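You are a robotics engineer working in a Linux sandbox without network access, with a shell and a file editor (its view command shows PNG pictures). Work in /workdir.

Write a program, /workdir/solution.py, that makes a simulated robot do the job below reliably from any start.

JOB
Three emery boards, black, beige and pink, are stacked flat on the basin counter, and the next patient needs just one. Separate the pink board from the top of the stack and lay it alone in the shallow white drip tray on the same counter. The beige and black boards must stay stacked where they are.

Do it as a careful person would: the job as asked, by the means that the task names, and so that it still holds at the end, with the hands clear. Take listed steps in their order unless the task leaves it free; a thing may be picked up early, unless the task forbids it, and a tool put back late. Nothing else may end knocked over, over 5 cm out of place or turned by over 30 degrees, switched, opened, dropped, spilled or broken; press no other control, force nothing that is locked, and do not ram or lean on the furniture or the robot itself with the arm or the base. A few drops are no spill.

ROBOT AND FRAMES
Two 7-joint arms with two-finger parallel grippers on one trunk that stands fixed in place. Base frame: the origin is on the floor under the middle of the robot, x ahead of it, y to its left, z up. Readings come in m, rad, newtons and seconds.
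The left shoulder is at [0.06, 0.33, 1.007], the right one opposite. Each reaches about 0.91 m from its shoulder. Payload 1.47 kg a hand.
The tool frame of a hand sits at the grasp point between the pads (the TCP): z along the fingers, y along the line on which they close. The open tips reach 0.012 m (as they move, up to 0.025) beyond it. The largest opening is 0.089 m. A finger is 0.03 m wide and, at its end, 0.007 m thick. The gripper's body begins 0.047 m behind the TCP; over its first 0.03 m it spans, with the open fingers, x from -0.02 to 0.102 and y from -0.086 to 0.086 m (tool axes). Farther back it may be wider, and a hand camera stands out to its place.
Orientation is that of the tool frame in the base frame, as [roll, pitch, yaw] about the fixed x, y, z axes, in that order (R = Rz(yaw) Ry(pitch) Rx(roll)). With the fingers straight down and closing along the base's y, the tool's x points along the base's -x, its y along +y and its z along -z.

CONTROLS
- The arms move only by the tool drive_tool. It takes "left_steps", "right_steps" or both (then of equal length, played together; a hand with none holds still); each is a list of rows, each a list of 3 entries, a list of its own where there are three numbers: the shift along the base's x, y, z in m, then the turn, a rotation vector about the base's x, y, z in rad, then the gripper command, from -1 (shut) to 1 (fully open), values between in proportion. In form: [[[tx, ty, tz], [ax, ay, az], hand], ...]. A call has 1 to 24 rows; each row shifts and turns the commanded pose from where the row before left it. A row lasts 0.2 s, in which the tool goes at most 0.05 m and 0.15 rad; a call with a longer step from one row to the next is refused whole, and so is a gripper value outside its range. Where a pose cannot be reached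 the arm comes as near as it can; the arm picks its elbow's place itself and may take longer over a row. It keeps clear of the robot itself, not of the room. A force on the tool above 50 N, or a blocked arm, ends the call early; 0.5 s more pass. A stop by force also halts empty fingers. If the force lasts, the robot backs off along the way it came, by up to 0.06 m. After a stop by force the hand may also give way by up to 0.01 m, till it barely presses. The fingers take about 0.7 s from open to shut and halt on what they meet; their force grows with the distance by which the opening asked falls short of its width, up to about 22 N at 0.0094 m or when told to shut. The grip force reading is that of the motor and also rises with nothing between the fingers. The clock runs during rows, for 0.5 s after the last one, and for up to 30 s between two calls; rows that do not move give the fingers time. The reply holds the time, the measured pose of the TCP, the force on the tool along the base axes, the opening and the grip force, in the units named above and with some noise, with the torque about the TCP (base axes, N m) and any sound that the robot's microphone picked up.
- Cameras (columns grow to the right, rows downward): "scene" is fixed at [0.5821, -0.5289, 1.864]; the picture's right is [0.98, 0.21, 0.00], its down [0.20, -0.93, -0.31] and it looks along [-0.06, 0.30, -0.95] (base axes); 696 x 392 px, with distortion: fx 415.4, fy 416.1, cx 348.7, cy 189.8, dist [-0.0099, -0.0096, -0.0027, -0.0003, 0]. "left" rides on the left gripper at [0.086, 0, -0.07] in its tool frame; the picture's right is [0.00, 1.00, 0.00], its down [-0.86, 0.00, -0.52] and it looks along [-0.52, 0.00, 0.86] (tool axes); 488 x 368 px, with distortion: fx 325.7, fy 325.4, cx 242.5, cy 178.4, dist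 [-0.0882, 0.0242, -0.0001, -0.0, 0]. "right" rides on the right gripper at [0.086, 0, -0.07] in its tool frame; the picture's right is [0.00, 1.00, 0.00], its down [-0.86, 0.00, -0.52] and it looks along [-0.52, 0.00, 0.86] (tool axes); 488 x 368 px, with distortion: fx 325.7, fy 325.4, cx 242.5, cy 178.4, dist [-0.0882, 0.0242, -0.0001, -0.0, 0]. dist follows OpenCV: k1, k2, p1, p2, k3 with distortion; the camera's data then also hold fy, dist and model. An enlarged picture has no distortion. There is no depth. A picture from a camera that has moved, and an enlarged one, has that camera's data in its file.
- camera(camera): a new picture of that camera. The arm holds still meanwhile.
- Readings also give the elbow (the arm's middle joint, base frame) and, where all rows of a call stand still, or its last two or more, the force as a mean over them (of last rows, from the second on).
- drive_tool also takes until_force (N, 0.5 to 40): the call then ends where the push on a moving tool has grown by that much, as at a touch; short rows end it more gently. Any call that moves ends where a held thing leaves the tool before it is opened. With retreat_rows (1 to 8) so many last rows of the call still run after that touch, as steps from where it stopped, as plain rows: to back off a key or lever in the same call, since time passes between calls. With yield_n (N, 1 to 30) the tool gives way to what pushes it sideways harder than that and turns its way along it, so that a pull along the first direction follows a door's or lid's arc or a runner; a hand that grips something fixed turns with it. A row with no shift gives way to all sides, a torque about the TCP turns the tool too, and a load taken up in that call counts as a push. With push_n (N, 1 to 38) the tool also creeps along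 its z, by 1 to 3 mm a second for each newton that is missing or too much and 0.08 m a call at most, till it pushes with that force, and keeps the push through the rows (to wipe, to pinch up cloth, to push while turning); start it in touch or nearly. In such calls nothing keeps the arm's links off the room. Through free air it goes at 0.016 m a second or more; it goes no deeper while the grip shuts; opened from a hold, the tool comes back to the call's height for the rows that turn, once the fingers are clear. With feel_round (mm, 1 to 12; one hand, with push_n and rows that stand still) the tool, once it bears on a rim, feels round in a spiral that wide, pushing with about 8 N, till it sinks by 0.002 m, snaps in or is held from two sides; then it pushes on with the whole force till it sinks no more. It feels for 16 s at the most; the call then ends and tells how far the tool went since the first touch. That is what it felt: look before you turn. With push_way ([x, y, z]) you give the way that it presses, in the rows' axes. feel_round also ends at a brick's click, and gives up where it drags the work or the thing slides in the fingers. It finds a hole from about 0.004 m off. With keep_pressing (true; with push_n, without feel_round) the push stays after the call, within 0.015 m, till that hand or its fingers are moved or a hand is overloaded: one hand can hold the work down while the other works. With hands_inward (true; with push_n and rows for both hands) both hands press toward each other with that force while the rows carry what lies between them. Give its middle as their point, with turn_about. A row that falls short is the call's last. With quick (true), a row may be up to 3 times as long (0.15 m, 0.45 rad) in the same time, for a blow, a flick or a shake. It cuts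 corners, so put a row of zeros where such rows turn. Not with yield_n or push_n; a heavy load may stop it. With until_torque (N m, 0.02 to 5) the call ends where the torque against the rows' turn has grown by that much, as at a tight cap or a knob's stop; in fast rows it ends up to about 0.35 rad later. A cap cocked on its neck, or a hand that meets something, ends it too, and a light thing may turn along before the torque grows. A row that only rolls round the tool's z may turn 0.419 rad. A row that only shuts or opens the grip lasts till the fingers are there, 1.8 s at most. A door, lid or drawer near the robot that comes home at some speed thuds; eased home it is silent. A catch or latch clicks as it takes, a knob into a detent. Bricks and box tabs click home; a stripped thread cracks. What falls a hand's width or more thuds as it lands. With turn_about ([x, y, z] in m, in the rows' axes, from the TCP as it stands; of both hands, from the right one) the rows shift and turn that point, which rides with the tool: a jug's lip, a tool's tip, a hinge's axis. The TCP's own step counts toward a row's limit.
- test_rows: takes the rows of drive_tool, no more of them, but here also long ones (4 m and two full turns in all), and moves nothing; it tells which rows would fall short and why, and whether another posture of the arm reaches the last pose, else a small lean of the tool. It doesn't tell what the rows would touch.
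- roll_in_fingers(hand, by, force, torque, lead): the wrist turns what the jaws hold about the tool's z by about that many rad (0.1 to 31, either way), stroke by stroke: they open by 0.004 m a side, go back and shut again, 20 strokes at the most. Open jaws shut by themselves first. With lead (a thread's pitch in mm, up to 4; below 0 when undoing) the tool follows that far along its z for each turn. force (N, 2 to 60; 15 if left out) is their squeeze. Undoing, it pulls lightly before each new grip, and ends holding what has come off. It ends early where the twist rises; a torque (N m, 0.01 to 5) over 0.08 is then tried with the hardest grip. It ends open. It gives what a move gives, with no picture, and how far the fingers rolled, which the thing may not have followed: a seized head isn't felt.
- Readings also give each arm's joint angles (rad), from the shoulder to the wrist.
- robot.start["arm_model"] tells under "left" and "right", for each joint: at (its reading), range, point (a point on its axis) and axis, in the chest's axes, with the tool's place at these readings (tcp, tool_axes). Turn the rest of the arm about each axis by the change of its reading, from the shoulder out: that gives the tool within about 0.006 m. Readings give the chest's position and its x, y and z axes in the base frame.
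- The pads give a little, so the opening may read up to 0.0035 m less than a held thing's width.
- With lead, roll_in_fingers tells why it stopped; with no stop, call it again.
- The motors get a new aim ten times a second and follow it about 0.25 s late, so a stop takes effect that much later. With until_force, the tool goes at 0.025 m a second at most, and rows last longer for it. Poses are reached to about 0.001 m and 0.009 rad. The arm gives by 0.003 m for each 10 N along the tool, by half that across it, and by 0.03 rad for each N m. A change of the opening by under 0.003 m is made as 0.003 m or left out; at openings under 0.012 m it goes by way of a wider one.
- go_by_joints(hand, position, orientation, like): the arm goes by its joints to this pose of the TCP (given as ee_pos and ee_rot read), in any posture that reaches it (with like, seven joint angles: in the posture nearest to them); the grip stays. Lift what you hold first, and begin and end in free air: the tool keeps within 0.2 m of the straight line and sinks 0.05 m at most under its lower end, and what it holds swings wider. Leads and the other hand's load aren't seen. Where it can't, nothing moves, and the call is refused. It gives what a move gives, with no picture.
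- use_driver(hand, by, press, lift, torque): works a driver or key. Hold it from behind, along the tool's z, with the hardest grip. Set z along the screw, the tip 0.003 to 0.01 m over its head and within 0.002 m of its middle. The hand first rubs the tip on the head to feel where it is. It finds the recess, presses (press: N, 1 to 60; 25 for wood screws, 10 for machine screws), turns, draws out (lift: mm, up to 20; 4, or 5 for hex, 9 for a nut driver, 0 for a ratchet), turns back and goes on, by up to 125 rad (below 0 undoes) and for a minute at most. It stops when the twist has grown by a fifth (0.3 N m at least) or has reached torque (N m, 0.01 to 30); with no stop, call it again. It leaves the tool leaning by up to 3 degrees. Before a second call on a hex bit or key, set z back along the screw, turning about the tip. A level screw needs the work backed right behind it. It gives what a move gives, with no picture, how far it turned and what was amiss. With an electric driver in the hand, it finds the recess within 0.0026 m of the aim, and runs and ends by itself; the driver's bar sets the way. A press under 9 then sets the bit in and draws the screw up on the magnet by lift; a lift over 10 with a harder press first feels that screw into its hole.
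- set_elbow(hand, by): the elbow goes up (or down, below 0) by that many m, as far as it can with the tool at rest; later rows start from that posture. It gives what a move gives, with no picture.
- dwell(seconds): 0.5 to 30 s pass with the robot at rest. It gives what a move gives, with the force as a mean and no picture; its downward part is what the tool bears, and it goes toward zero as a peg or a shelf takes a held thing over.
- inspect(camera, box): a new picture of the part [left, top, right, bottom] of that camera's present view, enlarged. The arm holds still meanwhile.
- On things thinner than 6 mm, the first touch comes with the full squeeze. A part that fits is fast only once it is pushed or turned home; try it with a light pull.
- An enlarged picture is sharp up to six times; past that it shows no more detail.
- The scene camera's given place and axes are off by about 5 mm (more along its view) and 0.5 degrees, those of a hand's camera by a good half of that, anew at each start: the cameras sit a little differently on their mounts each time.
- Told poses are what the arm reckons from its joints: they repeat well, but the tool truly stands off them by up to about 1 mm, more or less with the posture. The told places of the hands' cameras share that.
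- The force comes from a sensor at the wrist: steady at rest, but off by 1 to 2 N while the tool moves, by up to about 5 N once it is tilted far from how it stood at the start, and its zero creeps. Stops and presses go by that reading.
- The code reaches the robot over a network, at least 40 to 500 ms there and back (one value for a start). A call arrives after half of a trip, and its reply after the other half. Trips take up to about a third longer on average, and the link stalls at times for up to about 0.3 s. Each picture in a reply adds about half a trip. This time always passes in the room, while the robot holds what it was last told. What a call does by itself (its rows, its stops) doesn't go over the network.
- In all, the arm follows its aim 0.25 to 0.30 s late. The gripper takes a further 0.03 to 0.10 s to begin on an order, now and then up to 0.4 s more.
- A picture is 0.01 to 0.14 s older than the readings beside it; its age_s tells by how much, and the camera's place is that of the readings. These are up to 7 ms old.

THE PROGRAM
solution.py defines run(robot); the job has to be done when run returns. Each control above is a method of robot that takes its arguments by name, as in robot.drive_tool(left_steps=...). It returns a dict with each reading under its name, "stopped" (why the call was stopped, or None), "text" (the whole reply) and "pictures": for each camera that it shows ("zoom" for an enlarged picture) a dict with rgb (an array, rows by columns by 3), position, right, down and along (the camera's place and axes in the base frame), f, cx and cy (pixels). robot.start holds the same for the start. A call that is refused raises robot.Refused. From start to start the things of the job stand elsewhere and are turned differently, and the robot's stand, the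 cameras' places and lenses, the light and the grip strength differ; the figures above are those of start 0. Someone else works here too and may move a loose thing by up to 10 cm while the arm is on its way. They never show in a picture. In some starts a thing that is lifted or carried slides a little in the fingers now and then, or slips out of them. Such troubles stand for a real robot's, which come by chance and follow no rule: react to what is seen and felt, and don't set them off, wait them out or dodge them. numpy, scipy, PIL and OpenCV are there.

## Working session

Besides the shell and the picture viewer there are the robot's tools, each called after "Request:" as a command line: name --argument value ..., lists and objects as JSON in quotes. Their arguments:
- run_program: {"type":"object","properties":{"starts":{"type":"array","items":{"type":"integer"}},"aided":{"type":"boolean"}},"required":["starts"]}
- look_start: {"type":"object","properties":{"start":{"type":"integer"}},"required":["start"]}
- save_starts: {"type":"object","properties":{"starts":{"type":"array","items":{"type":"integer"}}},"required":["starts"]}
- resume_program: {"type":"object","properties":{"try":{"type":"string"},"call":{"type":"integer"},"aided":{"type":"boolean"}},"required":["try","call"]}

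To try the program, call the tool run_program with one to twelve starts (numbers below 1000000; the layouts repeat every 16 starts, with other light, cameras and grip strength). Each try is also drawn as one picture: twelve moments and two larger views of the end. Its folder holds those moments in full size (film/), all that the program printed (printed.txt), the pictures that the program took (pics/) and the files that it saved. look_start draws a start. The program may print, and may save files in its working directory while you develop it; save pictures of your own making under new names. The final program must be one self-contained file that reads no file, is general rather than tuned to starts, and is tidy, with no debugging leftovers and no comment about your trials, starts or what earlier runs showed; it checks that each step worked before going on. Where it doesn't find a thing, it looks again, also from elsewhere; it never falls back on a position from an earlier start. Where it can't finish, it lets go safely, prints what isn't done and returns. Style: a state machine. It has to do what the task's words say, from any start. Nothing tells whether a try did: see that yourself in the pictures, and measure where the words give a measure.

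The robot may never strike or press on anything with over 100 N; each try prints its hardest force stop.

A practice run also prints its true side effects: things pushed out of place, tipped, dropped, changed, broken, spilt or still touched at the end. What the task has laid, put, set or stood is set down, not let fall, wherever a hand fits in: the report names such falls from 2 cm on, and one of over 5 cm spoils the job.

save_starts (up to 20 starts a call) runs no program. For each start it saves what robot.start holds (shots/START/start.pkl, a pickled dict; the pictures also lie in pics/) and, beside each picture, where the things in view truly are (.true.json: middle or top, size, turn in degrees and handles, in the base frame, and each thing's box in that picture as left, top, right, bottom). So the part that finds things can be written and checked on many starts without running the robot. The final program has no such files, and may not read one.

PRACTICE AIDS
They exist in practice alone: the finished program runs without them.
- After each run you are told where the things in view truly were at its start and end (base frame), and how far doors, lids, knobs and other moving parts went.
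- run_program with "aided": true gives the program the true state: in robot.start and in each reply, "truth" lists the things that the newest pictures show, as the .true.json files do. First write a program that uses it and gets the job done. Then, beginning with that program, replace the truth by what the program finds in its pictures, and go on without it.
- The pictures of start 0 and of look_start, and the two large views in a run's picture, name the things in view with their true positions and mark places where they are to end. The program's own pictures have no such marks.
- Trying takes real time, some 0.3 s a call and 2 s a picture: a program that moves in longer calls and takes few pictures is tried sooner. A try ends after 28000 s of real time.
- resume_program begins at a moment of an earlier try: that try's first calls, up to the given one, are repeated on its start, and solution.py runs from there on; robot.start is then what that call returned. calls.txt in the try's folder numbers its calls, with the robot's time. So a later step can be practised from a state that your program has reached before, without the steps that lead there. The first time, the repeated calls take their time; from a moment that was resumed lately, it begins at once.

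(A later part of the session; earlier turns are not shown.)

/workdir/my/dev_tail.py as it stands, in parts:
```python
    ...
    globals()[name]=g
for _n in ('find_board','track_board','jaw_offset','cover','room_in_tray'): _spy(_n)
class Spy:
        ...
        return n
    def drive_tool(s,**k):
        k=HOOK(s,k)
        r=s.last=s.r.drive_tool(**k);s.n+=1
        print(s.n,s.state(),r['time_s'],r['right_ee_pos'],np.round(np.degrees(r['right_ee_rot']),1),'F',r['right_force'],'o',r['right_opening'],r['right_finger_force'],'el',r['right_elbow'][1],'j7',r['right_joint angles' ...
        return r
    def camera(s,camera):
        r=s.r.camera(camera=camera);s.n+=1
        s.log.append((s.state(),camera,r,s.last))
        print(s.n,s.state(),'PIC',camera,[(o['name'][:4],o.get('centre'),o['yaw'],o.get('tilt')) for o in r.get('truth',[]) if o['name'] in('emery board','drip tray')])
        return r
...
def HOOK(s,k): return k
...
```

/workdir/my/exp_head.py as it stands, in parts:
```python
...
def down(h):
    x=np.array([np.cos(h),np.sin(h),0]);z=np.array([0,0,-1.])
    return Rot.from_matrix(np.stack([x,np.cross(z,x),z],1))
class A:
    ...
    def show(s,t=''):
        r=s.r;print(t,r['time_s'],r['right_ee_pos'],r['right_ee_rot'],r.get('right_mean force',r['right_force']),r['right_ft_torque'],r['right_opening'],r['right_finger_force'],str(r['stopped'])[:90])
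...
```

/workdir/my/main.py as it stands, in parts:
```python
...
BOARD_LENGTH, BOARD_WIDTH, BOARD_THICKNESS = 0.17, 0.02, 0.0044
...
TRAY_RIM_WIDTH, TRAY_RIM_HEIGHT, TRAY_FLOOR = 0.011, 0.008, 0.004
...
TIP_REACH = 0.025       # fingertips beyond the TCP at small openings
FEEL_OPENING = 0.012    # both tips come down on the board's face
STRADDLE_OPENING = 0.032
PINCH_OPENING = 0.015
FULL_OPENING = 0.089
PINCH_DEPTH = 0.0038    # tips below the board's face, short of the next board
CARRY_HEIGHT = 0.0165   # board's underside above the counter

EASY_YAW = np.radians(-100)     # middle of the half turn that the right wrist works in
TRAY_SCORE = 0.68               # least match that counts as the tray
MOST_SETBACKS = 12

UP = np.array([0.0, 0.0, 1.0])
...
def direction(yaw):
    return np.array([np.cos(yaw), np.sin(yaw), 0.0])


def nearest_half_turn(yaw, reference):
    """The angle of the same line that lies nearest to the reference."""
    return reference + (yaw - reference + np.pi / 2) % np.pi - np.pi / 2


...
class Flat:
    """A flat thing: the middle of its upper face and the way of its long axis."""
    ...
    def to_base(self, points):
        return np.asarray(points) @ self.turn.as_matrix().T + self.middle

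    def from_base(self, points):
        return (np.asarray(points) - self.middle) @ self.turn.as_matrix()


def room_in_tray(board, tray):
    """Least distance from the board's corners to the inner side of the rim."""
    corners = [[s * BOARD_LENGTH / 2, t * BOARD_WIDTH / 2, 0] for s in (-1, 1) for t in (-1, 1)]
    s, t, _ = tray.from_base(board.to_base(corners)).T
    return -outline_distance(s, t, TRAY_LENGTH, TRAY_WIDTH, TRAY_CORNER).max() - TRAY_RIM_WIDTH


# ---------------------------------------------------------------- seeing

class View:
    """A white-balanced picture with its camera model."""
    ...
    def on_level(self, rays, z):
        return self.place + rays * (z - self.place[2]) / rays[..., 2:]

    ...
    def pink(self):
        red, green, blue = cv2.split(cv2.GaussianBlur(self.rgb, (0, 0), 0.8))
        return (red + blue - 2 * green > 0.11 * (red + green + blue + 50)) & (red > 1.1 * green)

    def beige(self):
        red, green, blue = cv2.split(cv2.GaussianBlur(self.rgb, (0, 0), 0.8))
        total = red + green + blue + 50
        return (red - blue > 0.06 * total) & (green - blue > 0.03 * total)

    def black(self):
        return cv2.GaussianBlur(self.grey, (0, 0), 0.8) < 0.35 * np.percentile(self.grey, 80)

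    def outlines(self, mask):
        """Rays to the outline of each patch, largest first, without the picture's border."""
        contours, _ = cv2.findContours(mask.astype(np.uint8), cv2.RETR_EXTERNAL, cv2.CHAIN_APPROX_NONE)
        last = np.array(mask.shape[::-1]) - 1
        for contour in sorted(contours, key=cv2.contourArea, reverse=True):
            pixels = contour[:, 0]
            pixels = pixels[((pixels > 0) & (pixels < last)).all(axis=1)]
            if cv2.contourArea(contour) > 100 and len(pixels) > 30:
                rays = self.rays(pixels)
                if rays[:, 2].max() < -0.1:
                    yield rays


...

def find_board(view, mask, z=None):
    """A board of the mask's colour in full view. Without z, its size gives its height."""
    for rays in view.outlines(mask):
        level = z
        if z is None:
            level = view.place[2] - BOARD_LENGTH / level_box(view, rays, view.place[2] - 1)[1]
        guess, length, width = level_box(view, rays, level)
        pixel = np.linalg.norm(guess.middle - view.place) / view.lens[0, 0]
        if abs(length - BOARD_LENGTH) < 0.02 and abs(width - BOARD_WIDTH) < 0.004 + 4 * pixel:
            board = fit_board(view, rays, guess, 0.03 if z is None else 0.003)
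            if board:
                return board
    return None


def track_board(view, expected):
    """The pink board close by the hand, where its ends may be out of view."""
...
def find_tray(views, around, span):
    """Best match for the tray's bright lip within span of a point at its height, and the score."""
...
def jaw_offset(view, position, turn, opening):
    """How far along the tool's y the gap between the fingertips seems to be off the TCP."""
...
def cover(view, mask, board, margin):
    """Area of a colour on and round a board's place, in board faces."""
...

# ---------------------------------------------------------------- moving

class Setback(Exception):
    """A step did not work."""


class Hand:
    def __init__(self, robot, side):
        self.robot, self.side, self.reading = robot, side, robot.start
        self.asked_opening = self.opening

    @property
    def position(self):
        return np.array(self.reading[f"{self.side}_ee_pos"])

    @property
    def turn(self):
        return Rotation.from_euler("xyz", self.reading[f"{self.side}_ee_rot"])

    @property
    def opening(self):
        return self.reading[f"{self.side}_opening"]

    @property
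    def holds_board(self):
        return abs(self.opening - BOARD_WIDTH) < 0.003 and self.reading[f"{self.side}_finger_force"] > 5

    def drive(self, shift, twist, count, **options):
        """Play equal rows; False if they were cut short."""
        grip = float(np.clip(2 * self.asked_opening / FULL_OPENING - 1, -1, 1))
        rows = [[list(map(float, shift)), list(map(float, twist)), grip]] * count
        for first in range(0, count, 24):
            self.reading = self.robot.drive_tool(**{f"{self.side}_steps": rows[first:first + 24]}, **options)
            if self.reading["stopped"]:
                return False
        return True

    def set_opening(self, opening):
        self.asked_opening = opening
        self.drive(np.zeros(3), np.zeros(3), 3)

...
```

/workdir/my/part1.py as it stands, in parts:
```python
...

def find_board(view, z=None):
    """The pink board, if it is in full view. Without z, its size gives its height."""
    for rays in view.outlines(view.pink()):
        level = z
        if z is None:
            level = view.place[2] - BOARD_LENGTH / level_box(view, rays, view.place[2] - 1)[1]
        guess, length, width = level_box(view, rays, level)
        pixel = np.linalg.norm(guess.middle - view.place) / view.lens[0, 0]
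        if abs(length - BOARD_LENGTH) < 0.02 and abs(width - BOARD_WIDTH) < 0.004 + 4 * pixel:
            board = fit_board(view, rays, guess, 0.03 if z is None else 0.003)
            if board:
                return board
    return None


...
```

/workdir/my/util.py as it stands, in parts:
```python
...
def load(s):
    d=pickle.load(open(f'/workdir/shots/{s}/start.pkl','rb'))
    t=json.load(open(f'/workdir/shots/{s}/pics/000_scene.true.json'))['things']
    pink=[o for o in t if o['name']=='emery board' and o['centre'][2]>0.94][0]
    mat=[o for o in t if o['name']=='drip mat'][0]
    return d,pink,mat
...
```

View /workdir/runs/008_start13/pics/023_right.png

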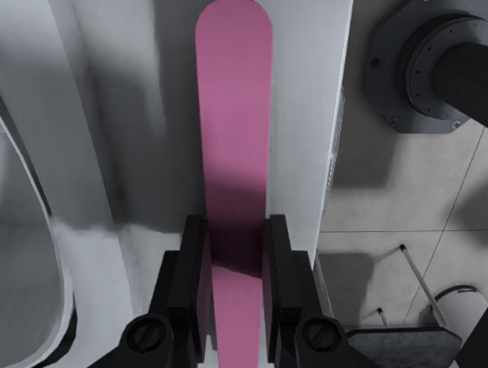

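View /workdir/runs/007_start8/film.png

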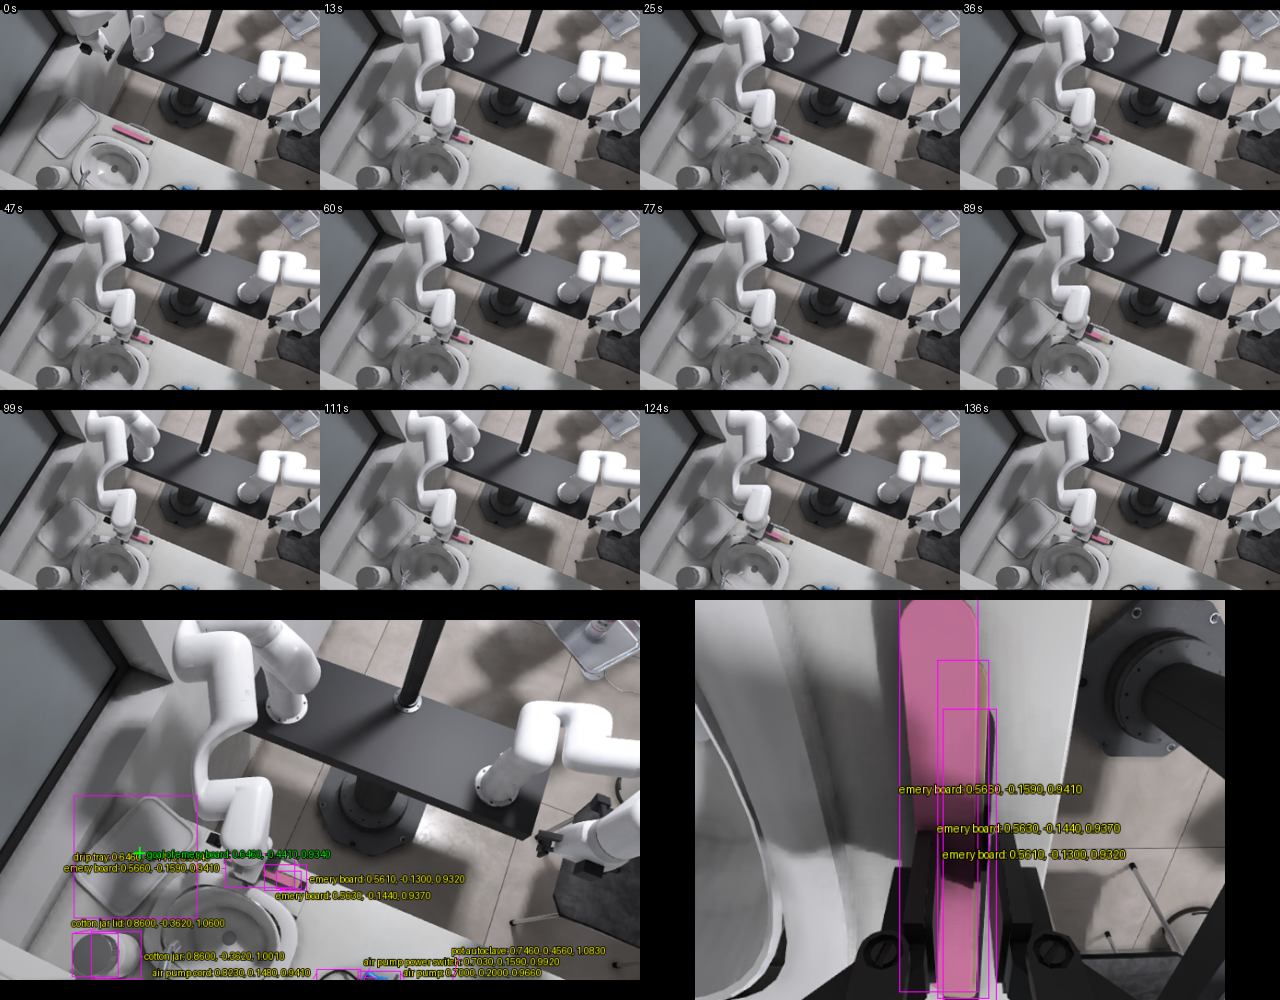

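```bash
cd /workdir/my && cp main.py main_v1.py && python3 - <<'EOF'
s=open('main.py').read()
head=s[:s.index('# ---------------------------------------------------------------- moving')]
head=head.replace('''EASY_YAW = np.radians(-100)     # middle of the half turn that the right wrist works in
TRAY_SCORE = 0.68               # least match that counts as the tray
MOST_SETBACKS = 12
''','''# The right arm, in m and rad. Both postures keep the elbow in, away from the side wall.
SHOULDER = np.array([0.06, -0.33, 1.007])
ARM_LENGTH = 0.632                      # shoulder to wrist, a little short of stretched
WRIST_BACK, WRIST_UP = 0.076, 0.247     # from the TCP, with the fingers straight down
REST_PLACE, REST_YAW = np.array([0.30, -0.28, 1.19]), np.radians(-120)
REST_POSTURE = [-0.85, -0.85, 0.46, 1.93, 0.38, 1.98, 1.71]
WORK_POSTURE = [-2.0, -0.8, 1.95, 1.3, 0.75, 1.6, 1.5]
PICK_YAW, LAY_YAW = np.radians(-105), np.radians(-140)  # middles of the half turns used
LEAST_YAW = np.radians(-187)

TRAY_SCORE = 0.68       # least match that counts as the tray
MOST_SETBACKS = 12
''').replace('EASY_YAW','PICK_YAW')
head=head.replace('''# ---------------------------------------------------------------- seeing
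''','''def within_reach(point):
    """The nearest point at the same height that the hand reaches with its fingers straight down."""
    x, y, z = point - SHOULDER
    reach = WRIST_BACK + np.sqrt(max(ARM_LENGTH ** 2 - (z + WRIST_UP) ** 2, 0))
    return point - np.array([x, y, 0]) * max(1 - reach / np.hypot(x, y), 0)


# ---------------------------------------------------------------- seeing
''')
head=head.replace('''        """Rays to the outline of each patch, largest first, without the picture's border."""
        contours, _ = cv2.findContours(mask.astype(np.uint8), cv2.RETR_EXTERNAL, cv2.CHAIN_APPROX_NONE)
        last = np.array(mask.shape[::-1]) - 1
        for contour in sorted(contours, key=cv2.contourArea, reverse=True):
            pixels = contour[:, 0]
            pixels = pixels[((pixels > 0) & (pixels < last)).all(axis=1)]
''','''        """Rays to each patch's outline, largest first, less the picture's border and dim reflections."""
        contours, _ = cv2.findContours(mask.astype(np.uint8), cv2.RETR_EXTERNAL, cv2.CHAIN_APPROX_NONE)
        last = np.array(mask.shape[::-1]) - 1
        brightest_near = cv2.dilate(self.grey, np.ones((5, 5), np.uint8))
        for contour in sorted(contours, key=cv2.contourArea, reverse=True):
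            pixels = contour[:, 0]
            light = brightest_near[pixels[:, 1], pixels[:, 0]]
            inside = ((pixels > 0) & (pixels < last)).all(axis=1)
            pixels = pixels[inside & (light > 0.45 * np.percentile(light, 80))]
''')
head+='''def others_stacked(view, stack):
    """Whether the beige board lies at the stack's place and hides most of the black one."""
    return cover(view, view.beige(), stack, 0.015) > 0.5 and not black_is_bare(view, stack)


def black_is_bare(view, stack):
    return cover(view, view.black(), stack, 0.008) > 0.5


'''
tail='''# ---------------------------------------------------------------- moving

class Setback(Exception):
    """A step did not work."""


class Blocked(Setback):
    """The arm met something where it expected free air."""


class Hand:
    def __init__(self, robot, side):
        self.robot, self.side, self.reading = robot, side, robot.start
        self.asked_opening = self.opening

    @property
    def position(self):
        return np.array(self.reading[f"{self.side}_ee_pos"])

    @property
    def turn(self):
        return Rotation.from_euler("xyz", self.reading[f"{self.side}_ee_rot"])

    @property
    def opening(self):
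        return self.reading[f"{self.side}_opening"]

    @property
    def holds_board(self):
        return abs(self.opening - BOARD_WIDTH) < 0.003 and self.reading[f"{self.side}_finger_force"] > 5

    def drive(self, shift, twist, count, **options):
        """Play equal rows; False if they were cut short."""
        grip = float(np.clip(2 * self.asked_opening / FULL_OPENING - 1, -1, 1))
        rows = [[shift.tolist(), twist.tolist(), grip]] * count
        for first in range(0, count, 24):
            self.reading = self.robot.drive_tool(**{f"{self.side}_steps": rows[first:first + 24]}, **options)
            if self.reading["stopped"]:
                return False
        return True

    def set_opening(self, opening):
        self.asked_opening = opening
        self.drive(np.zeros(3), np.zeros(3), 3)

    def try_move(self, position, turn=None, step=0.035, turn_step=0.13, **options):
        shift = position - self.position
        twist = np.zeros(3) if turn is None else (turn * self.turn.inv()).as_rotvec()
        count = int(max(np.linalg.norm(shift) / step, np.linalg.norm(twist) / turn_step)) + 1
        return self.drive(shift / count, twist / count, count, **options)

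    def move(self, position, turn=None, **options):
        """Go straight through free air."""
        held = self.holds_board
        self.try_move(position, turn, **options)
        if held and not self.holds_board:
            raise Setback("the board has slipped out of the fingers")
        self.check_arrival(position)

    def swing(self, position, turn, posture):
        """Go by the joints into a posture; straight, if the arm has no such way."""
        try:
            self.reading = self.robot.go_by_joints(hand=self.side, position=position.tolist(),
                                                   orientation=turn.as_euler("xyz").tolist(), like=posture)
        except self.robot.Refused:
            self.try_move(position, turn)
        self.check_arrival(position)

    def check_arrival(self, position):
        if self.reading["stopped"]:
            raise Blocked(self.reading["stopped"])
        if np.linalg.norm(position - self.position) > 0.01:
            raise Setback("the hand fell short of its aim")

    def feel_down(self, distance):
        """Sink slowly; True if the hand or what it holds touched something."""
        return not self.try_move(self.position - distance * UP, step=0.0012, until_force=2.5)


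# ---------------------------------------------------------------- the job

class Job:
    """Each state does one step, checks it and returns the next state."""

    def __init__(self, robot):
        self.robot = robot
        self.hand = Hand(robot, "right")
        self.board = None           # the pink board as last seen or felt
        self.on_stack = False
        self.stack = None           # where it lay on the other two
        self.tray = None
        self.counter_z = None
        self.lifted_before = False
        self.scene = None           # the last scene view with the arm out of the way
        self.board_in_scene = None
        self.scene_shift = np.zeros(3)
        self.camera_offset = 0.0    # the hand camera's error along the closing line
        self.grip_at = 0.0          # along the board, from its middle
        self.failed_pinches = 0
        self.pinch_depth = PINCH_DEPTH
        self.laid = self.stack_checked = False

    def run(self):
        state, setbacks = self.make_room, 0
        while state:
            try:
                state = state()
            except (Setback, self.robot.Refused) as trouble:
                print(f"{state.__name__}: {trouble}")
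                if state == self.give_up:
                    break
                setbacks += 3 if isinstance(trouble, Blocked) else 1
                state = self.recover if setbacks < MOST_SETBACKS else self.give_up
        if not self.laid:
            print("Not done: the pink board was not seen to lie in the drip tray.")
        elif not self.stack_checked:
            print("Not done: the beige and black boards were not seen stacked in their place.")
        else:
            print("Done: the pink board lies alone in the drip tray, the other two are still stacked.")

    # States

    def make_room(self):
        left = Hand(self.robot, "left")
        x, y, z = left.position
        if y < 0.2:
            left.move(np.array([min(x, 0.35), 0.25, z]))
        return self.survey

    def survey(self):
        """Find the pink board and, once the counter's height is known, see if it is in the tray."""
        self.laid = False
        self.scene = self.look("scene")
        z = None if self.counter_z is None else self.counter_z + TRAY_FLOOR + BOARD_THICKNESS
        self.board_in_scene = find_board(self.scene, z)
        self.board = self.board_in_scene or self.search(lambda view: find_board(view, z), "pink board")
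        if z is not None:
            self.tray = self.see_tray(self.scene) or self.search(self.see_tray, "tray")
            self.laid = room_in_tray(self.board, self.tray) > 0.008
        return self.check_stack if self.laid else self.approach

    def approach(self):
        for height in (0.16, 0.1):
            view = self.look_down_on(self.board, height)
            board = find_board(view)
            if not board:
                raise Setback("the pink board is not in full view below the hand")
            self.board = board
        self.on_stack = cover(view, view.beige(), self.board, 0.02) > 0.02
        self.note_counter_height()
        self.align_scene_camera()
        return self.choose_grip

    def choose_grip(self):
        """Grip the middle, or as far toward the near end as the reach to the tray asks."""
        self.tray = self.see_tray(self.scene) or self.tray
        if not self.tray:
            raise Setback("the tray is not in view")
        over_tray = self.at_carry_height(self.tray.middle)
        beyond_reach = np.linalg.norm(over_tray - within_reach(over_tray))
        self.grip_at = min(beyond_reach + (0, 0, 0.035, -0.035)[self.failed_pinches % 4], 0.05)
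        return self.line_up

    def line_up(self):
        hand = self.hand
        hand.set_opening(STRADDLE_OPENING)
        hand.move(self.over_grip(0.02) + 0.01 * direction(self.board.yaw), self.board.hand_turn, step=0.015)
        picture = self.robot.camera(camera="right")["pictures"]["right"]
        offset = jaw_offset(View(picture), hand.position, hand.turn, hand.opening)
        if offset is not None:
            self.camera_offset = offset
        self.confirm_board(self.hand_view(picture), self.board, 0.015)
        return self.feel_height

    def feel_height(self):
        hand = self.hand
        hand.set_opening(FEEL_OPENING)
        hand.move(self.over_grip(0.012), self.board.hand_turn, step=0.005)
        if not hand.feel_down(0.022):
            raise Setback("the fingertips did not meet the board")
        touch_z = hand.position[2]
        hand.move(hand.position + 0.006 * UP, step=0.003)
        hand.set_opening(STRADDLE_OPENING)
        self.confirm_board(self.look("right"), self.board, 0.006)
        self.board.middle[2] += touch_z - self.over_grip(0)[2]
        self.note_counter_height()
        return self.pinch

    def pinch(self):
        hand, aim = self.hand, self.over_grip(-self.pinch_depth)
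        hand.move(aim + 0.008 * UP, self.board.hand_turn)
        for _ in range(4):
            free = hand.try_move(aim, self.board.hand_turn, step=0.0015, until_force=2.5)
            if not free or abs(hand.position[2] - aim[2]) < 0.0005:
                break
        if abs(hand.position[2] - aim[2]) < 0.0012:
            hand.set_opening(PINCH_OPENING)
        if not hand.holds_board:
            self.failed_pinches += 1
            raise Setback("the fingers did not get hold of the board's edges")
        if self.on_stack and not self.lifted_before:
            self.stack = self.board
        return self.lift

    def lift(self):
        self.lifted_before = True
        self.bring(self.board.middle, self.board.yaw, step=0.002)
        return self.draw_off

    def draw_off(self):
        """Go lengthwise toward the tray, which keeps the board over the counter."""
        self.follow_tray([self.look("scene")])
        ahead = self.board.from_base(self.tray.middle)[0]
        s, t, _ = self.tray.from_base(self.board.to_base([ahead - np.clip(ahead, -0.04, 0.04), 0, 0]))
        self.bring(self.tray.to_base([np.clip(s, -0.11, 0.11), np.clip(t, -0.05, 0.05), 0]), self.board.yaw)
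        if self.on_stack and self.stack and black_is_bare(self.look("scene"), self.stack):
            return self.put_back
        return self.carry

    def put_back(self):
        self.bring(self.stack.middle, self.stack.yaw)
        self.pinch_depth = max(self.pinch_depth - 0.001, 0.0025)
        raise Setback("the beige board came along")

    def carry(self):
        for _ in range(4):
            self.bring(self.tray.middle, max(nearest_half_turn(self.tray.yaw, LAY_YAW), LEAST_YAW))
            if self.follow_tray([self.look("scene"), self.look("right")]) < 0.012:
                return self.lay
        raise Setback("the tray does not stay in place")

    def lay(self):
        self.set_down()
        self.withdraw()
        return self.survey

    def check_stack(self):
        if self.stack:
            self.stack_checked = others_stacked(self.scene, self.stack)
            if not self.stack_checked:
                self.stack_checked = others_stacked(self.look_down_on(self.stack, 0.16), self.stack)
                self.withdraw()
        return None

    def recover(self):
        self.hand.set_opening(self.hand.asked_opening)
        self.set_down()
        self.withdraw()
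        return self.survey

    def give_up(self):
        self.recover()
        return None

    # Looking

    def hand_view(self, picture):
        return View(picture, self.hand.turn.apply([0, -self.camera_offset, 0]))

    def look(self, camera):
        picture = self.robot.camera(camera=camera)["pictures"][camera]
        return View(picture, self.scene_shift) if camera == "scene" else self.hand_view(picture)

    def look_from(self, place, yaw):
        hand, goal = self.hand, Flat(within_reach(place), yaw)
        if hand.opening < FULL_OPENING - 0.005:
            hand.set_opening(FULL_OPENING)
        if np.linalg.norm(goal.middle - hand.position) > 0.12:
            hand.swing(goal.middle, goal.hand_turn, WORK_POSTURE)
        else:
            hand.move(goal.middle, goal.hand_turn)
        return self.look("right")

    def look_down_on(self, thing, height):
        return self.look_from(thing.middle + height * (UP + 0.3 * direction(thing.yaw)), thing.yaw)

    def search(self, find, name):
        """Look over the counter with the hand's camera, from several places."""
        for x, y in ((0.58, -0.28), (0.58, -0.1), (0.45, -0.1), (0.45, -0.3), (0.55, -0.33)):
            yaw = np.radians(-90 if x > 0.56 else -160)
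            found = find(self.look_from(np.array([x, y, REST_PLACE[2]]), yaw))
            if found:
                return found
        raise Setback(f"the {name} was not found")

    def see_tray(self, view):
        around = np.array([*self.board.middle[:2], self.counter_z + TRAY_RIM_HEIGHT])
        tray, score = find_tray([view], around, 0.45)
        return tray if score > TRAY_SCORE else None

    def follow_tray(self, views):
        """Look for the tray near its last place and tell how far it has moved."""
        last = np.array([*self.tray.middle[:2], self.counter_z + TRAY_RIM_HEIGHT])
        tray, score = find_tray(views, last, 0.13)
        if score > TRAY_SCORE:
            self.tray = tray
        return np.linalg.norm((self.tray.middle - last)[:2])

    def note_counter_height(self):
        if not self.lifted_before:
            self.counter_z = self.board.middle[2] - BOARD_THICKNESS * (3 if self.on_stack else 1)

    def align_scene_camera(self):
        """Take out the scene camera's mounting error, unless the board was moved meanwhile."""
        if self.board_in_scene:
            ray = self.board_in_scene.middle - self.scene.place
            error = self.board.middle - self.scene.on_level(ray, self.board.middle[2])
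            if np.linalg.norm(self.scene_shift + error) < 0.025:
                self.scene_shift += error
                self.scene.place += error

    def confirm_board(self, view, expected, tolerance):
        board = track_board(view, expected)
        if not board or np.linalg.norm((board.middle - expected.middle)[:2]) > tolerance:
            raise Setback("the pink board is not where it should be")
        self.board = board

    # Handling

    def over_grip(self, gap):
        """The TCP's place with the fingertips that far above the board's face."""
        return self.board.to_base([self.grip_at, 0, TIP_REACH + gap])

    def at_carry_height(self, point):
        z = self.counter_z + CARRY_HEIGHT + BOARD_THICKNESS + TIP_REACH - PINCH_DEPTH
        return np.array([point[0], point[1], z])

    def bring(self, middle, yaw, step=0.012):
        """Carry the board, level and low, over a place, and see how it then sits in the fingers."""
        hand = self.hand
        aim = within_reach(self.at_carry_height(middle + self.grip_at * direction(yaw)))
        hand.move(aim, Flat(aim, yaw).hand_turn, step=step, turn_step=0.08)
        expected = hand.position + hand.turn.apply([-self.grip_at, 0, TIP_REACH - self.pinch_depth])
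        self.confirm_board(self.look("right"), Flat(expected, yaw), 0.03)
        self.grip_at = self.board.from_base(hand.position)[0]
        if abs(self.board.pitch) > np.radians(4):
            raise Setback("the board has tipped in the fingers")

    def set_down(self):
        """Open the fingers, but only once the board rests on something."""
        hand = self.hand
        if hand.holds_board and not hand.feel_down(CARRY_HEIGHT + 0.01):
            raise Setback("the board has met nothing to rest on")
        hand.set_opening(max(hand.asked_opening, STRADDLE_OPENING))

    def withdraw(self):
        hand = self.hand
        if self.counter_z is not None and hand.position[2] < self.counter_z + 0.12:
            x, y, z = hand.position
            hand.try_move(np.array([x, y, z + 0.015]), step=0.005)
            hand.move(within_reach(np.array([x, y, self.counter_z + 0.15])), step=0.02)
        hand.swing(REST_PLACE, Flat(REST_PLACE, REST_YAW).hand_turn, REST_POSTURE)


def run(robot):
    Job(robot).run()
'''
s=head+tail
s=s.replace('''def find_board(view, mask, z=None):
    """A board of the mask's colour in full view. Without z, its size gives its height."""
    for rays in view.outlines(mask):''','''def find_board(view, z=None):
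    """The pink board in full view. Without z, its size gives its height."""
    for rays in view.outlines(view.pink()):''')
open('main.py','w').write(s)

d=open('dev_tail.py').read()
d=d.replace("for _n in ('find_board','track_board','jaw_offset','cover','room_in_tray')","for _n in ('find_board','track_board','jaw_offset','cover','room_in_tray','find_tray')")
a=d.index('    def drive_tool');b=d.index('    def camera')
d=d[:a]+'''    def show(s,tag,r):
        print(s.n,s.state(),tag,r['time_s'],r['right_ee_pos'],np.round(np.degrees(r['right_ee_rot']),1),'F',r['right_force'],'o',r['right_opening'],r['right_finger_force'],'el',r['right_elbow'][1],'j',np.round(r['right_joint angles'],2) if tag else r['right_joint angles'][6],(r['stopped'] or '')[:100])
    def drive_tool(s,**k):
        k=HOOK(s,k)
        r=s.last=s.r.drive_tool(**k);s.n+=1;s.show('',r)
        return r
    def go_by_joints(s,**k):
        s.n+=1
        try: r=s.last=s.r.go_by_joints(**k)
        except s.Refused as e: print('REFUSED',k,e);raise
        s.show('JOINTS',r)
        return r
'''+d[b:]
open('dev_tail.py','w').write(d)
EOF
cat > replay.py <<'EOF'
import sys,glob,pickle
from main import *
np.set_printoptions(precision=4, suppress=True)
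for run in sorted(sum([glob.glob(f'/workdir/runs/{p}*/log.pkl') for p in sys.argv[1:]],[])):
    print(run)
    for st,cam,r,last in pickle.load(open(run,'rb'))[:24]:
        v=View(r['pictures'][cam]);T=[o for o in r.get('truth',[]) if o['name']=='emery board']
        if not T: continue
        t=T[0];e=Flat(np.array(t['centre'])+[0,0,.0022],nearest_half_turn(np.radians(t['yaw']),PICK_YAW))
        b=find_board(v) if st in('approach','survey') else track_board(v,e) if cam=='right' else None
        print('  ',st,cam,None if b is None else ((b.middle-e.middle)*1000).round(1),b and round(np.degrees(b.pitch),1),'beige %.3f black %.3f'%(cover(v,v.beige(),b or e,.02),cover(v,v.black(),b or e,.008)))
EOF
python3 replay.py 008
```

```text
/workdir/runs/008_start13/log.pkl
   survey scene [ 4.7 -8.7 -8.7] 0.8 beige 0.056 black 0.265
   approach right [ 3.  -6.   5.8] -1.4 beige 0.037 black 0.237
   approach right [ 2.7 -4.7  4.4] -1.0 beige 0.037 black 0.226
   line_up right [ 2.1 -3.6  2.7] 0.1 beige 0.024 black 0.185
   pinch right [ 1.4 -3.5  3. ] -0.3 beige 0.024 black 0.319
   lift right [ 1.5 -3.3  2.4] -0.3 beige 0.000 black 0.530
   survey scene [ 5.3 -7.4 -5.9] 0.8 beige 0.055 black 0.278
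   approach right [ 2.9 -3.7  1.2] 0.4 beige 0.035 black 0.248
   approach right [ 2.4 -4.   3.6] -0.3 beige 0.035 black 0.228
   line_up right [ 2.1 -3.9  2.6] -0.2 beige 0.026 black 0.176
   pinch right [ 2.1 -3.8  2.9] -0.4 beige 0.021 black 0.350
   lift right [ 1.8 -3.2  2.4] -0.4 beige 0.000 black 0.565
   survey scene [ 5.  -8.7 -8.2] 0.8 beige 0.058 black 0.285
   approach right [ 2.9 -5.2  3.4] -0.6 beige 0.040 black 0.233
   approach right [ 2.8 -5.   3.7] -0.5 beige 0.036 black 0.233
   line_up right [ 2.2 -4.2  2.7] -0.0 beige 0.027 black 0.183
   pinch right [ 2.1 -3.7  2.8] -0.1 beige 0.025 black 0.340
   lift right [ 1.9 -3.7  2. ] -0.3 beige 0.000 black 0.550
   survey scene [ 5.2 -8.1 -7.4] 1.1 beige 0.059 black 0.279
   approach right [ 2.8 -4.2  1.7] -0.0 beige 0.039 black 0.235
   approach right [ 2.6 -4.2  2.5] -0.4 beige 0.036 black 0.239
   line_up right [ 2.4 -3.4  2.5] 0.0 beige 0.025 black 0.185
   pinch right [ 2.1 -3.3  2.5] -0.2 beige 0.023 black 0.348
   lift right [ 1.7 -3.5  2.1] -0.4 beige 0.000 black 0.557
/workdir/runs/008_start15/log.pkl
   survey scene [ -0.7   1.2 -19.2] 0.9 beige 0.062 black 0.145
   approach right [-2.3  2.6 -4. ] 0.0 beige 0.042 black 0.218
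   approach right [-2.3  2.2 -1.9] -0.2 beige 0.037 black 0.215
   line_up right [-2.4  2.2 -2.7] 0.3 beige 0.026 black 0.187
   pinch right [-2.4  2.1 -2.3] 0.1 beige 0.024 black 0.317
   lift right [-3.1  2.  -2.9] 0.1 beige 0.000 black 0.504
   draw_off scene None None beige 0.057 black 0.317
   draw_off right [-2.9  2.3 -2.4] -0.1 beige 0.000 black 0.552
   carry right [ 1.8  2.3 -2.8] -0.2 beige 0.000 black 0.717
   carry scene None None beige 0.000 black 0.678
   carry right [ 1.8  2.6 -2.6] -0.3 beige 0.000 black 0.715
/workdir/runs/008_start2/log.pkl
   survey scene [4.5 4.  0.6] -0.9 beige 0.050 black 0.000
   survey scene [4.2 3.8 1.4] -0.8 beige 0.051 black 0.000
/workdir/runs/008_start6/log.pkl
   survey scene [ -0.6 -10.  -12.2] -0.2 beige 0.035 black 0.053
   approach right [-3.3 -0.2 -1.3] -0.3 beige 0.034 black 0.229
   approach right [-3.   0.5 -0.8] -0.4 beige 0.032 black 0.227
   line_up right [-2.8  0.9 -1.2] -0.1 beige 0.022 black 0.228
   pinch right [-2.7  0.9 -0.8] -0.3 beige 0.022 black 0.367
   lift right [-2.4  0.8 -1.2] -0.1 beige 0.000 black 0.543
   draw_off scene None None beige 0.000 black 0.381
   survey scene [ -1.2  -9.5 -15.2] -0.0 beige 0.076 black 0.084
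   approach right [-3.2  0.3 -1.8] -0.7 beige 0.093 black 0.221
   approach right [-2.9 -0.1  0. ] -0.5 beige 0.098 black 0.240
   line_up right [-2.8  0.9 -1.9] -0.1 beige 0.095 black 0.213
   pinch right [-2.5  1.1 -1.2] -0.1 beige 0.086 black 0.373
   lift right [-3.   1.1 -1.4] -0.3 beige 0.000 black 0.532
   draw_off scene None None beige 0.000 black 0.377
   draw_off right [-3.   1.  -1.2] -0.8 beige 0.000 black 0.552
   survey scene [ -2.3 -13.9 -12.6] 0.5 beige 0.000 black 0.000
   approach right [-3.   1.4 -4.2] 2.1 beige 0.000 black 0.075
   approach right [-2.7  0.4 -1.7] 1.1 beige 0.000 black 0.137
   line_up right [-2.4  1.  -1.7] 1.4 beige 0.000 black 0.248
   pinch right [-2.5  1.1 -1.8] 1.2 beige 0.000 black 0.348
   lift right [-3.3  0.9 -0.9] 1.0 beige 0.000 black 0.538
   draw_off scene None None beige 0.000 black 0.184
   survey scene [ -2.2 -14.6  -9. ] 0.5 beige 0.000 black 0.000
   approach right [-2.2  2.8 -3.5] 1.2 beige 0.000 black 0.122
```

```bash
cd /workdir/my && python3 - <<'EOF'
s=open('main.py').read()
a=s.index('def others_stacked');b=s.index('# ---------------------------------------------------------------- moving')
s=s[:a]+'''def top_of_stack(view, stack):
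    """Which of the other two boards shows its whole face at the stack's place, if just one does."""
    beige = cover(view, view.beige(), stack, 0.015) > 0.5
    black = cover(view, view.black(), stack, 0.015) > 0.7
    return None if beige == black else "beige" if beige else "black"


'''+s[b:]
s=s.replace('black_is_bare(self.look("scene"), self.stack)','top_of_stack(self.look("scene"), self.stack) == "black"')
s=s.replace('others_stacked(self.scene, self.stack)','top_of_stack(self.scene, self.stack) == "beige"')
s=s.replace('others_stacked(self.look_down_on(self.stack, 0.16), self.stack)','top_of_stack(self.look_down_on(self.stack, 0.16), self.stack) == "beige"')
s=s.replace("self.board, 0.02) > 0.02","self.board, 0.02) > 0.012")
open('main.py','w').write(s)
EOF
cat main.py dev_tail.py > ../solution.py
```

```text
(no output)
```

Request:
run_program --starts '[2,6,13,7]' --aided true

```text
start 2: the program ran to its end; ended at 50 s after 34 calls; force stops 0; side effects: none; picture: runs/009_start2/film.png
truly, at the start (base frame, m): emery board middle [0.61, -0.16, 0.941], turned -90.0 degrees; drip mat top [0.723, -0.429, 0.934], turned -1.0 degrees; emery board middle [0.61, -0.13, 0.932], turned -90.0 degrees; emery board middle [0.61, -0.145, 0.937], turned -90.0 degrees; air pump power switch middle [0.753, 0.159, 0.992], turned to -10.0 degrees (shut -10.0, open 10.0); air pump middle [0.75, 0.2, 0.966], turned -98.0 degrees
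truly, at the end (base frame, m): emery board middle [0.716, -0.43, 0.936], turned 178.0 degrees; drip mat top [0.723, -0.429, 0.934], turned -1.0 degrees; pot autoclave start button middle [0.665, 0.367, 0.97], slid to -0.0 (shut 0.0, open 0.003); emery board middle [0.61, -0.145, 0.937], turned -90.0 degrees; emery board middle [0.61, -0.13, 0.932], turned -90.0 degrees; air pump power switch middle [0.753, 0.159, 0.992], turned to -10.0 degrees (shut -10.0, open 10.0); air pump middle [0.75, 0.2, 0.966], turned -98.0 degrees
truly, parts that move: air pump power switch turns from -10 (shut) to 10 (open) degrees: -10 at the start, -10 to -10 on the way, -10 at the end; pot autoclave start button slides from 0 (shut) to 3 (open) mm: -0 at the start, -0 to -0 on the way, -0 at the end; cold tap turns from 0 (shut) to 120 (open) degrees: 0 at the start, 0 to 0 on the way, 0 at the end; hot tap turns from 0 (shut) to 120 (open) degrees: 0 at the start, 0 to 0 on the way, 0 at the end; towel dispenser cover turns from 0 (shut) to 92 (open) degrees: -0 at the start, -0 to -0 on the way, -0 at the end
387] y-182.4 p0.6)
      find_tray (F([ 0.7195 -0.4296  0.9382] y178.0 p0.0), np.float64(0.9763228215150406))
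      room_in_tray 0.026013215896889343
      cover 0.9984433006450126
      cover 0.007834798791768132
Done: the pink board lies alone in the drip tray, the other two are still stacked.
.

start 6: the program ran to its end; ended at 54 s after 35 calls; force stops 0; side effects: none; picture: runs/009_start6/film.png
truly, at the start (base frame, m): emery board middle [0.56, -0.11, 0.941], turned -90.0 degrees; drip mat top [0.654, -0.372, 0.934], turned -11.0 degrees; emery board middle [0.56, -0.08, 0.932], turned -90.0 degrees; emery board middle [0.56, -0.095, 0.937], turned -90.0 degrees; drip tray middle [0.654, -0.372, 0.934], turned -11.0 degrees; air pump power switch middle [0.703, 0.209, 0.992], turned to -10.0 degrees (shut -10.0, open 10.0); air pump middle [0.7, 0.25, 0.966], turned -98.0 degrees
truly, at the end (base frame, m): emery board middle [0.646, -0.375, 0.936], turned 173.0 degrees; drip mat top [0.654, -0.372, 0.934], turned -11.0 degrees; pot autoclave start button middle [0.615, 0.417, 0.97], slid to -0.0 (shut 0.0, open 0.003); air pump power switch middle [0.703, 0.209, 0.992], turned to -10.0 degrees (shut -10.0, open 10.0); air pump middle [0.7, 0.25, 0.966], turned -98.0 degrees; emery board middle [0.56, -0.095, 0.937], turned -90.0 degrees; emery board middle [0.56, -0.08, 0.932], turned -90.0 degrees; pot autoclave latch middle [0.757, 0.348, 1.272], turned to 0.0 degrees (shut 0.0, open 90.0); drip tray middle [0.654, -0.372, 0.934], turned -11.0 degrees
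truly, parts that move: air pump power switch turns from -10 (shut) to 10 (open) degrees: -10 at the start, -10 to -10 on the way, -10 at the end; pot autoclave start button slides from 0 (shut) to 3 (open) mm: -0 at the start, -0 to -0 on the way, -0 at the end; pot autoclave latch turns from 0 (shut) to 90 (open) degrees: 0 at the start, 0 to 0 on the way, 0 at the end; cold tap turns from 0 (shut) to 120 (open) degrees: 0 at the start, 0 to 0 on the way, 0 at the end; hot tap turns from 0 (shut) to 120 (open) degrees: 0 at the start, 0 to 0 on the way, 0 at the end; towel dispenser cover turns from 0 (shut) to 92 (open) degrees: -0 at the start, -0 to -0 on the way, -0 at the end
8 ] y-187.4 p-0.1)
      find_tray (F([ 0.6469 -0.3745  0.9376] y168.0 p0.0), np.float64(0.9102770500457846))
      room_in_tray 0.028017602462256163
      cover 0.8034390826028602
      cover 0.002771920697560229
Done: the pink board lies alone in the drip tray, the other two are still stacked.
.

start 13: the program ran to its end; ended at 57 s after 33 calls; force stops 0; side effects: none; picture: runs/009_start13/film.png
truly, at the start (base frame, m): emery board middle [0.61, -0.11, 0.941], turned -90.0 degrees; drip mat top [0.686, -0.41, 0.934], turned 174.0 degrees; drip tray middle [0.686, -0.41, 0.934], turned 174.0 degrees; pot autoclave start button middle [0.665, 0.417, 0.97], slid to -0.0 (shut 0.0, open 0.003)
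truly, at the end (base frame, m): emery board middle [0.689, -0.421, 0.936], turned 174.0 degrees; drip mat top [0.686, -0.41, 0.934], turned 174.0 degrees; pot autoclave start button middle [0.665, 0.417, 0.97], slid to -0.0 (shut 0.0, open 0.003); emery board middle [0.61, -0.095, 0.937], turned -90.0 degrees
truly, parts that move: pot autoclave start button slides from 0 (shut) to 3 (open) mm: -0 at the start, -0 to -0 on the way, -0 at the end; cold tap turns from 0 (shut) to 120 (open) degrees: 0 at the start, 0 to 0 on the way, 0 at the end; towel dispenser cover turns from 0 (shut) to 92 (open) degrees: -0 at the start, -0 to -0 on the way, -0 at the end
938 ] y-186.3 p0.6)
      find_tray (F([ 0.6838 -0.4177  0.9383] y174.0 p0.0), np.float64(0.802396877981541))
      room_in_tray 0.028716535482825444
      cover 0.8492004033390024
      cover 0.009660262020911237
Done: the pink board lies alone in the drip tray, the other two are still stacked.
.

start 7: the program ran to its end; ended at 53 s after 34 calls; force stops 0; side effects: none; picture: runs/009_start7/film.png
truly, at the start (base frame, m): emery board middle [0.66, -0.16, 0.941], turned -90.0 degrees; drip mat top [0.75, -0.424, 0.934], turned 169.0 degrees; emery board middle [0.66, -0.13, 0.932], turned -90.0 degrees; emery board middle [0.66, -0.145, 0.937], turned -90.0 degrees; drip tray middle [0.75, -0.424, 0.934], turned 169.0 degrees
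truly, at the end (base frame, m): emery board middle [0.753, -0.425, 0.936], turned 173.0 degrees; drip mat top [0.75, -0.424, 0.934], turned 169.0 degrees; pot autoclave start button middle [0.715, 0.367, 0.97], slid to -0.0 (shut 0.0, open 0.003)
truly, parts that move: pot autoclave start button slides from 0 (shut) to 3 (open) mm: -0 at the start, -0 to -0 on the way, -0 at the end; air pump power switch turns from -10 (shut) to 10 (open) degrees: -10 at the start, -10 to -10 on the way, -10 at the end
9385] y-186.7 p0.5)
      find_tray (F([ 0.7525 -0.4235  0.9389] y170.0 p0.0), np.float64(1.004766694972052))
      room_in_tray 0.027310560861867502
      cover 0.8993477669163468
      cover 0.013084741780401529
Done: the pink board lies alone in the drip tray, the other two are still stacked.
.
```

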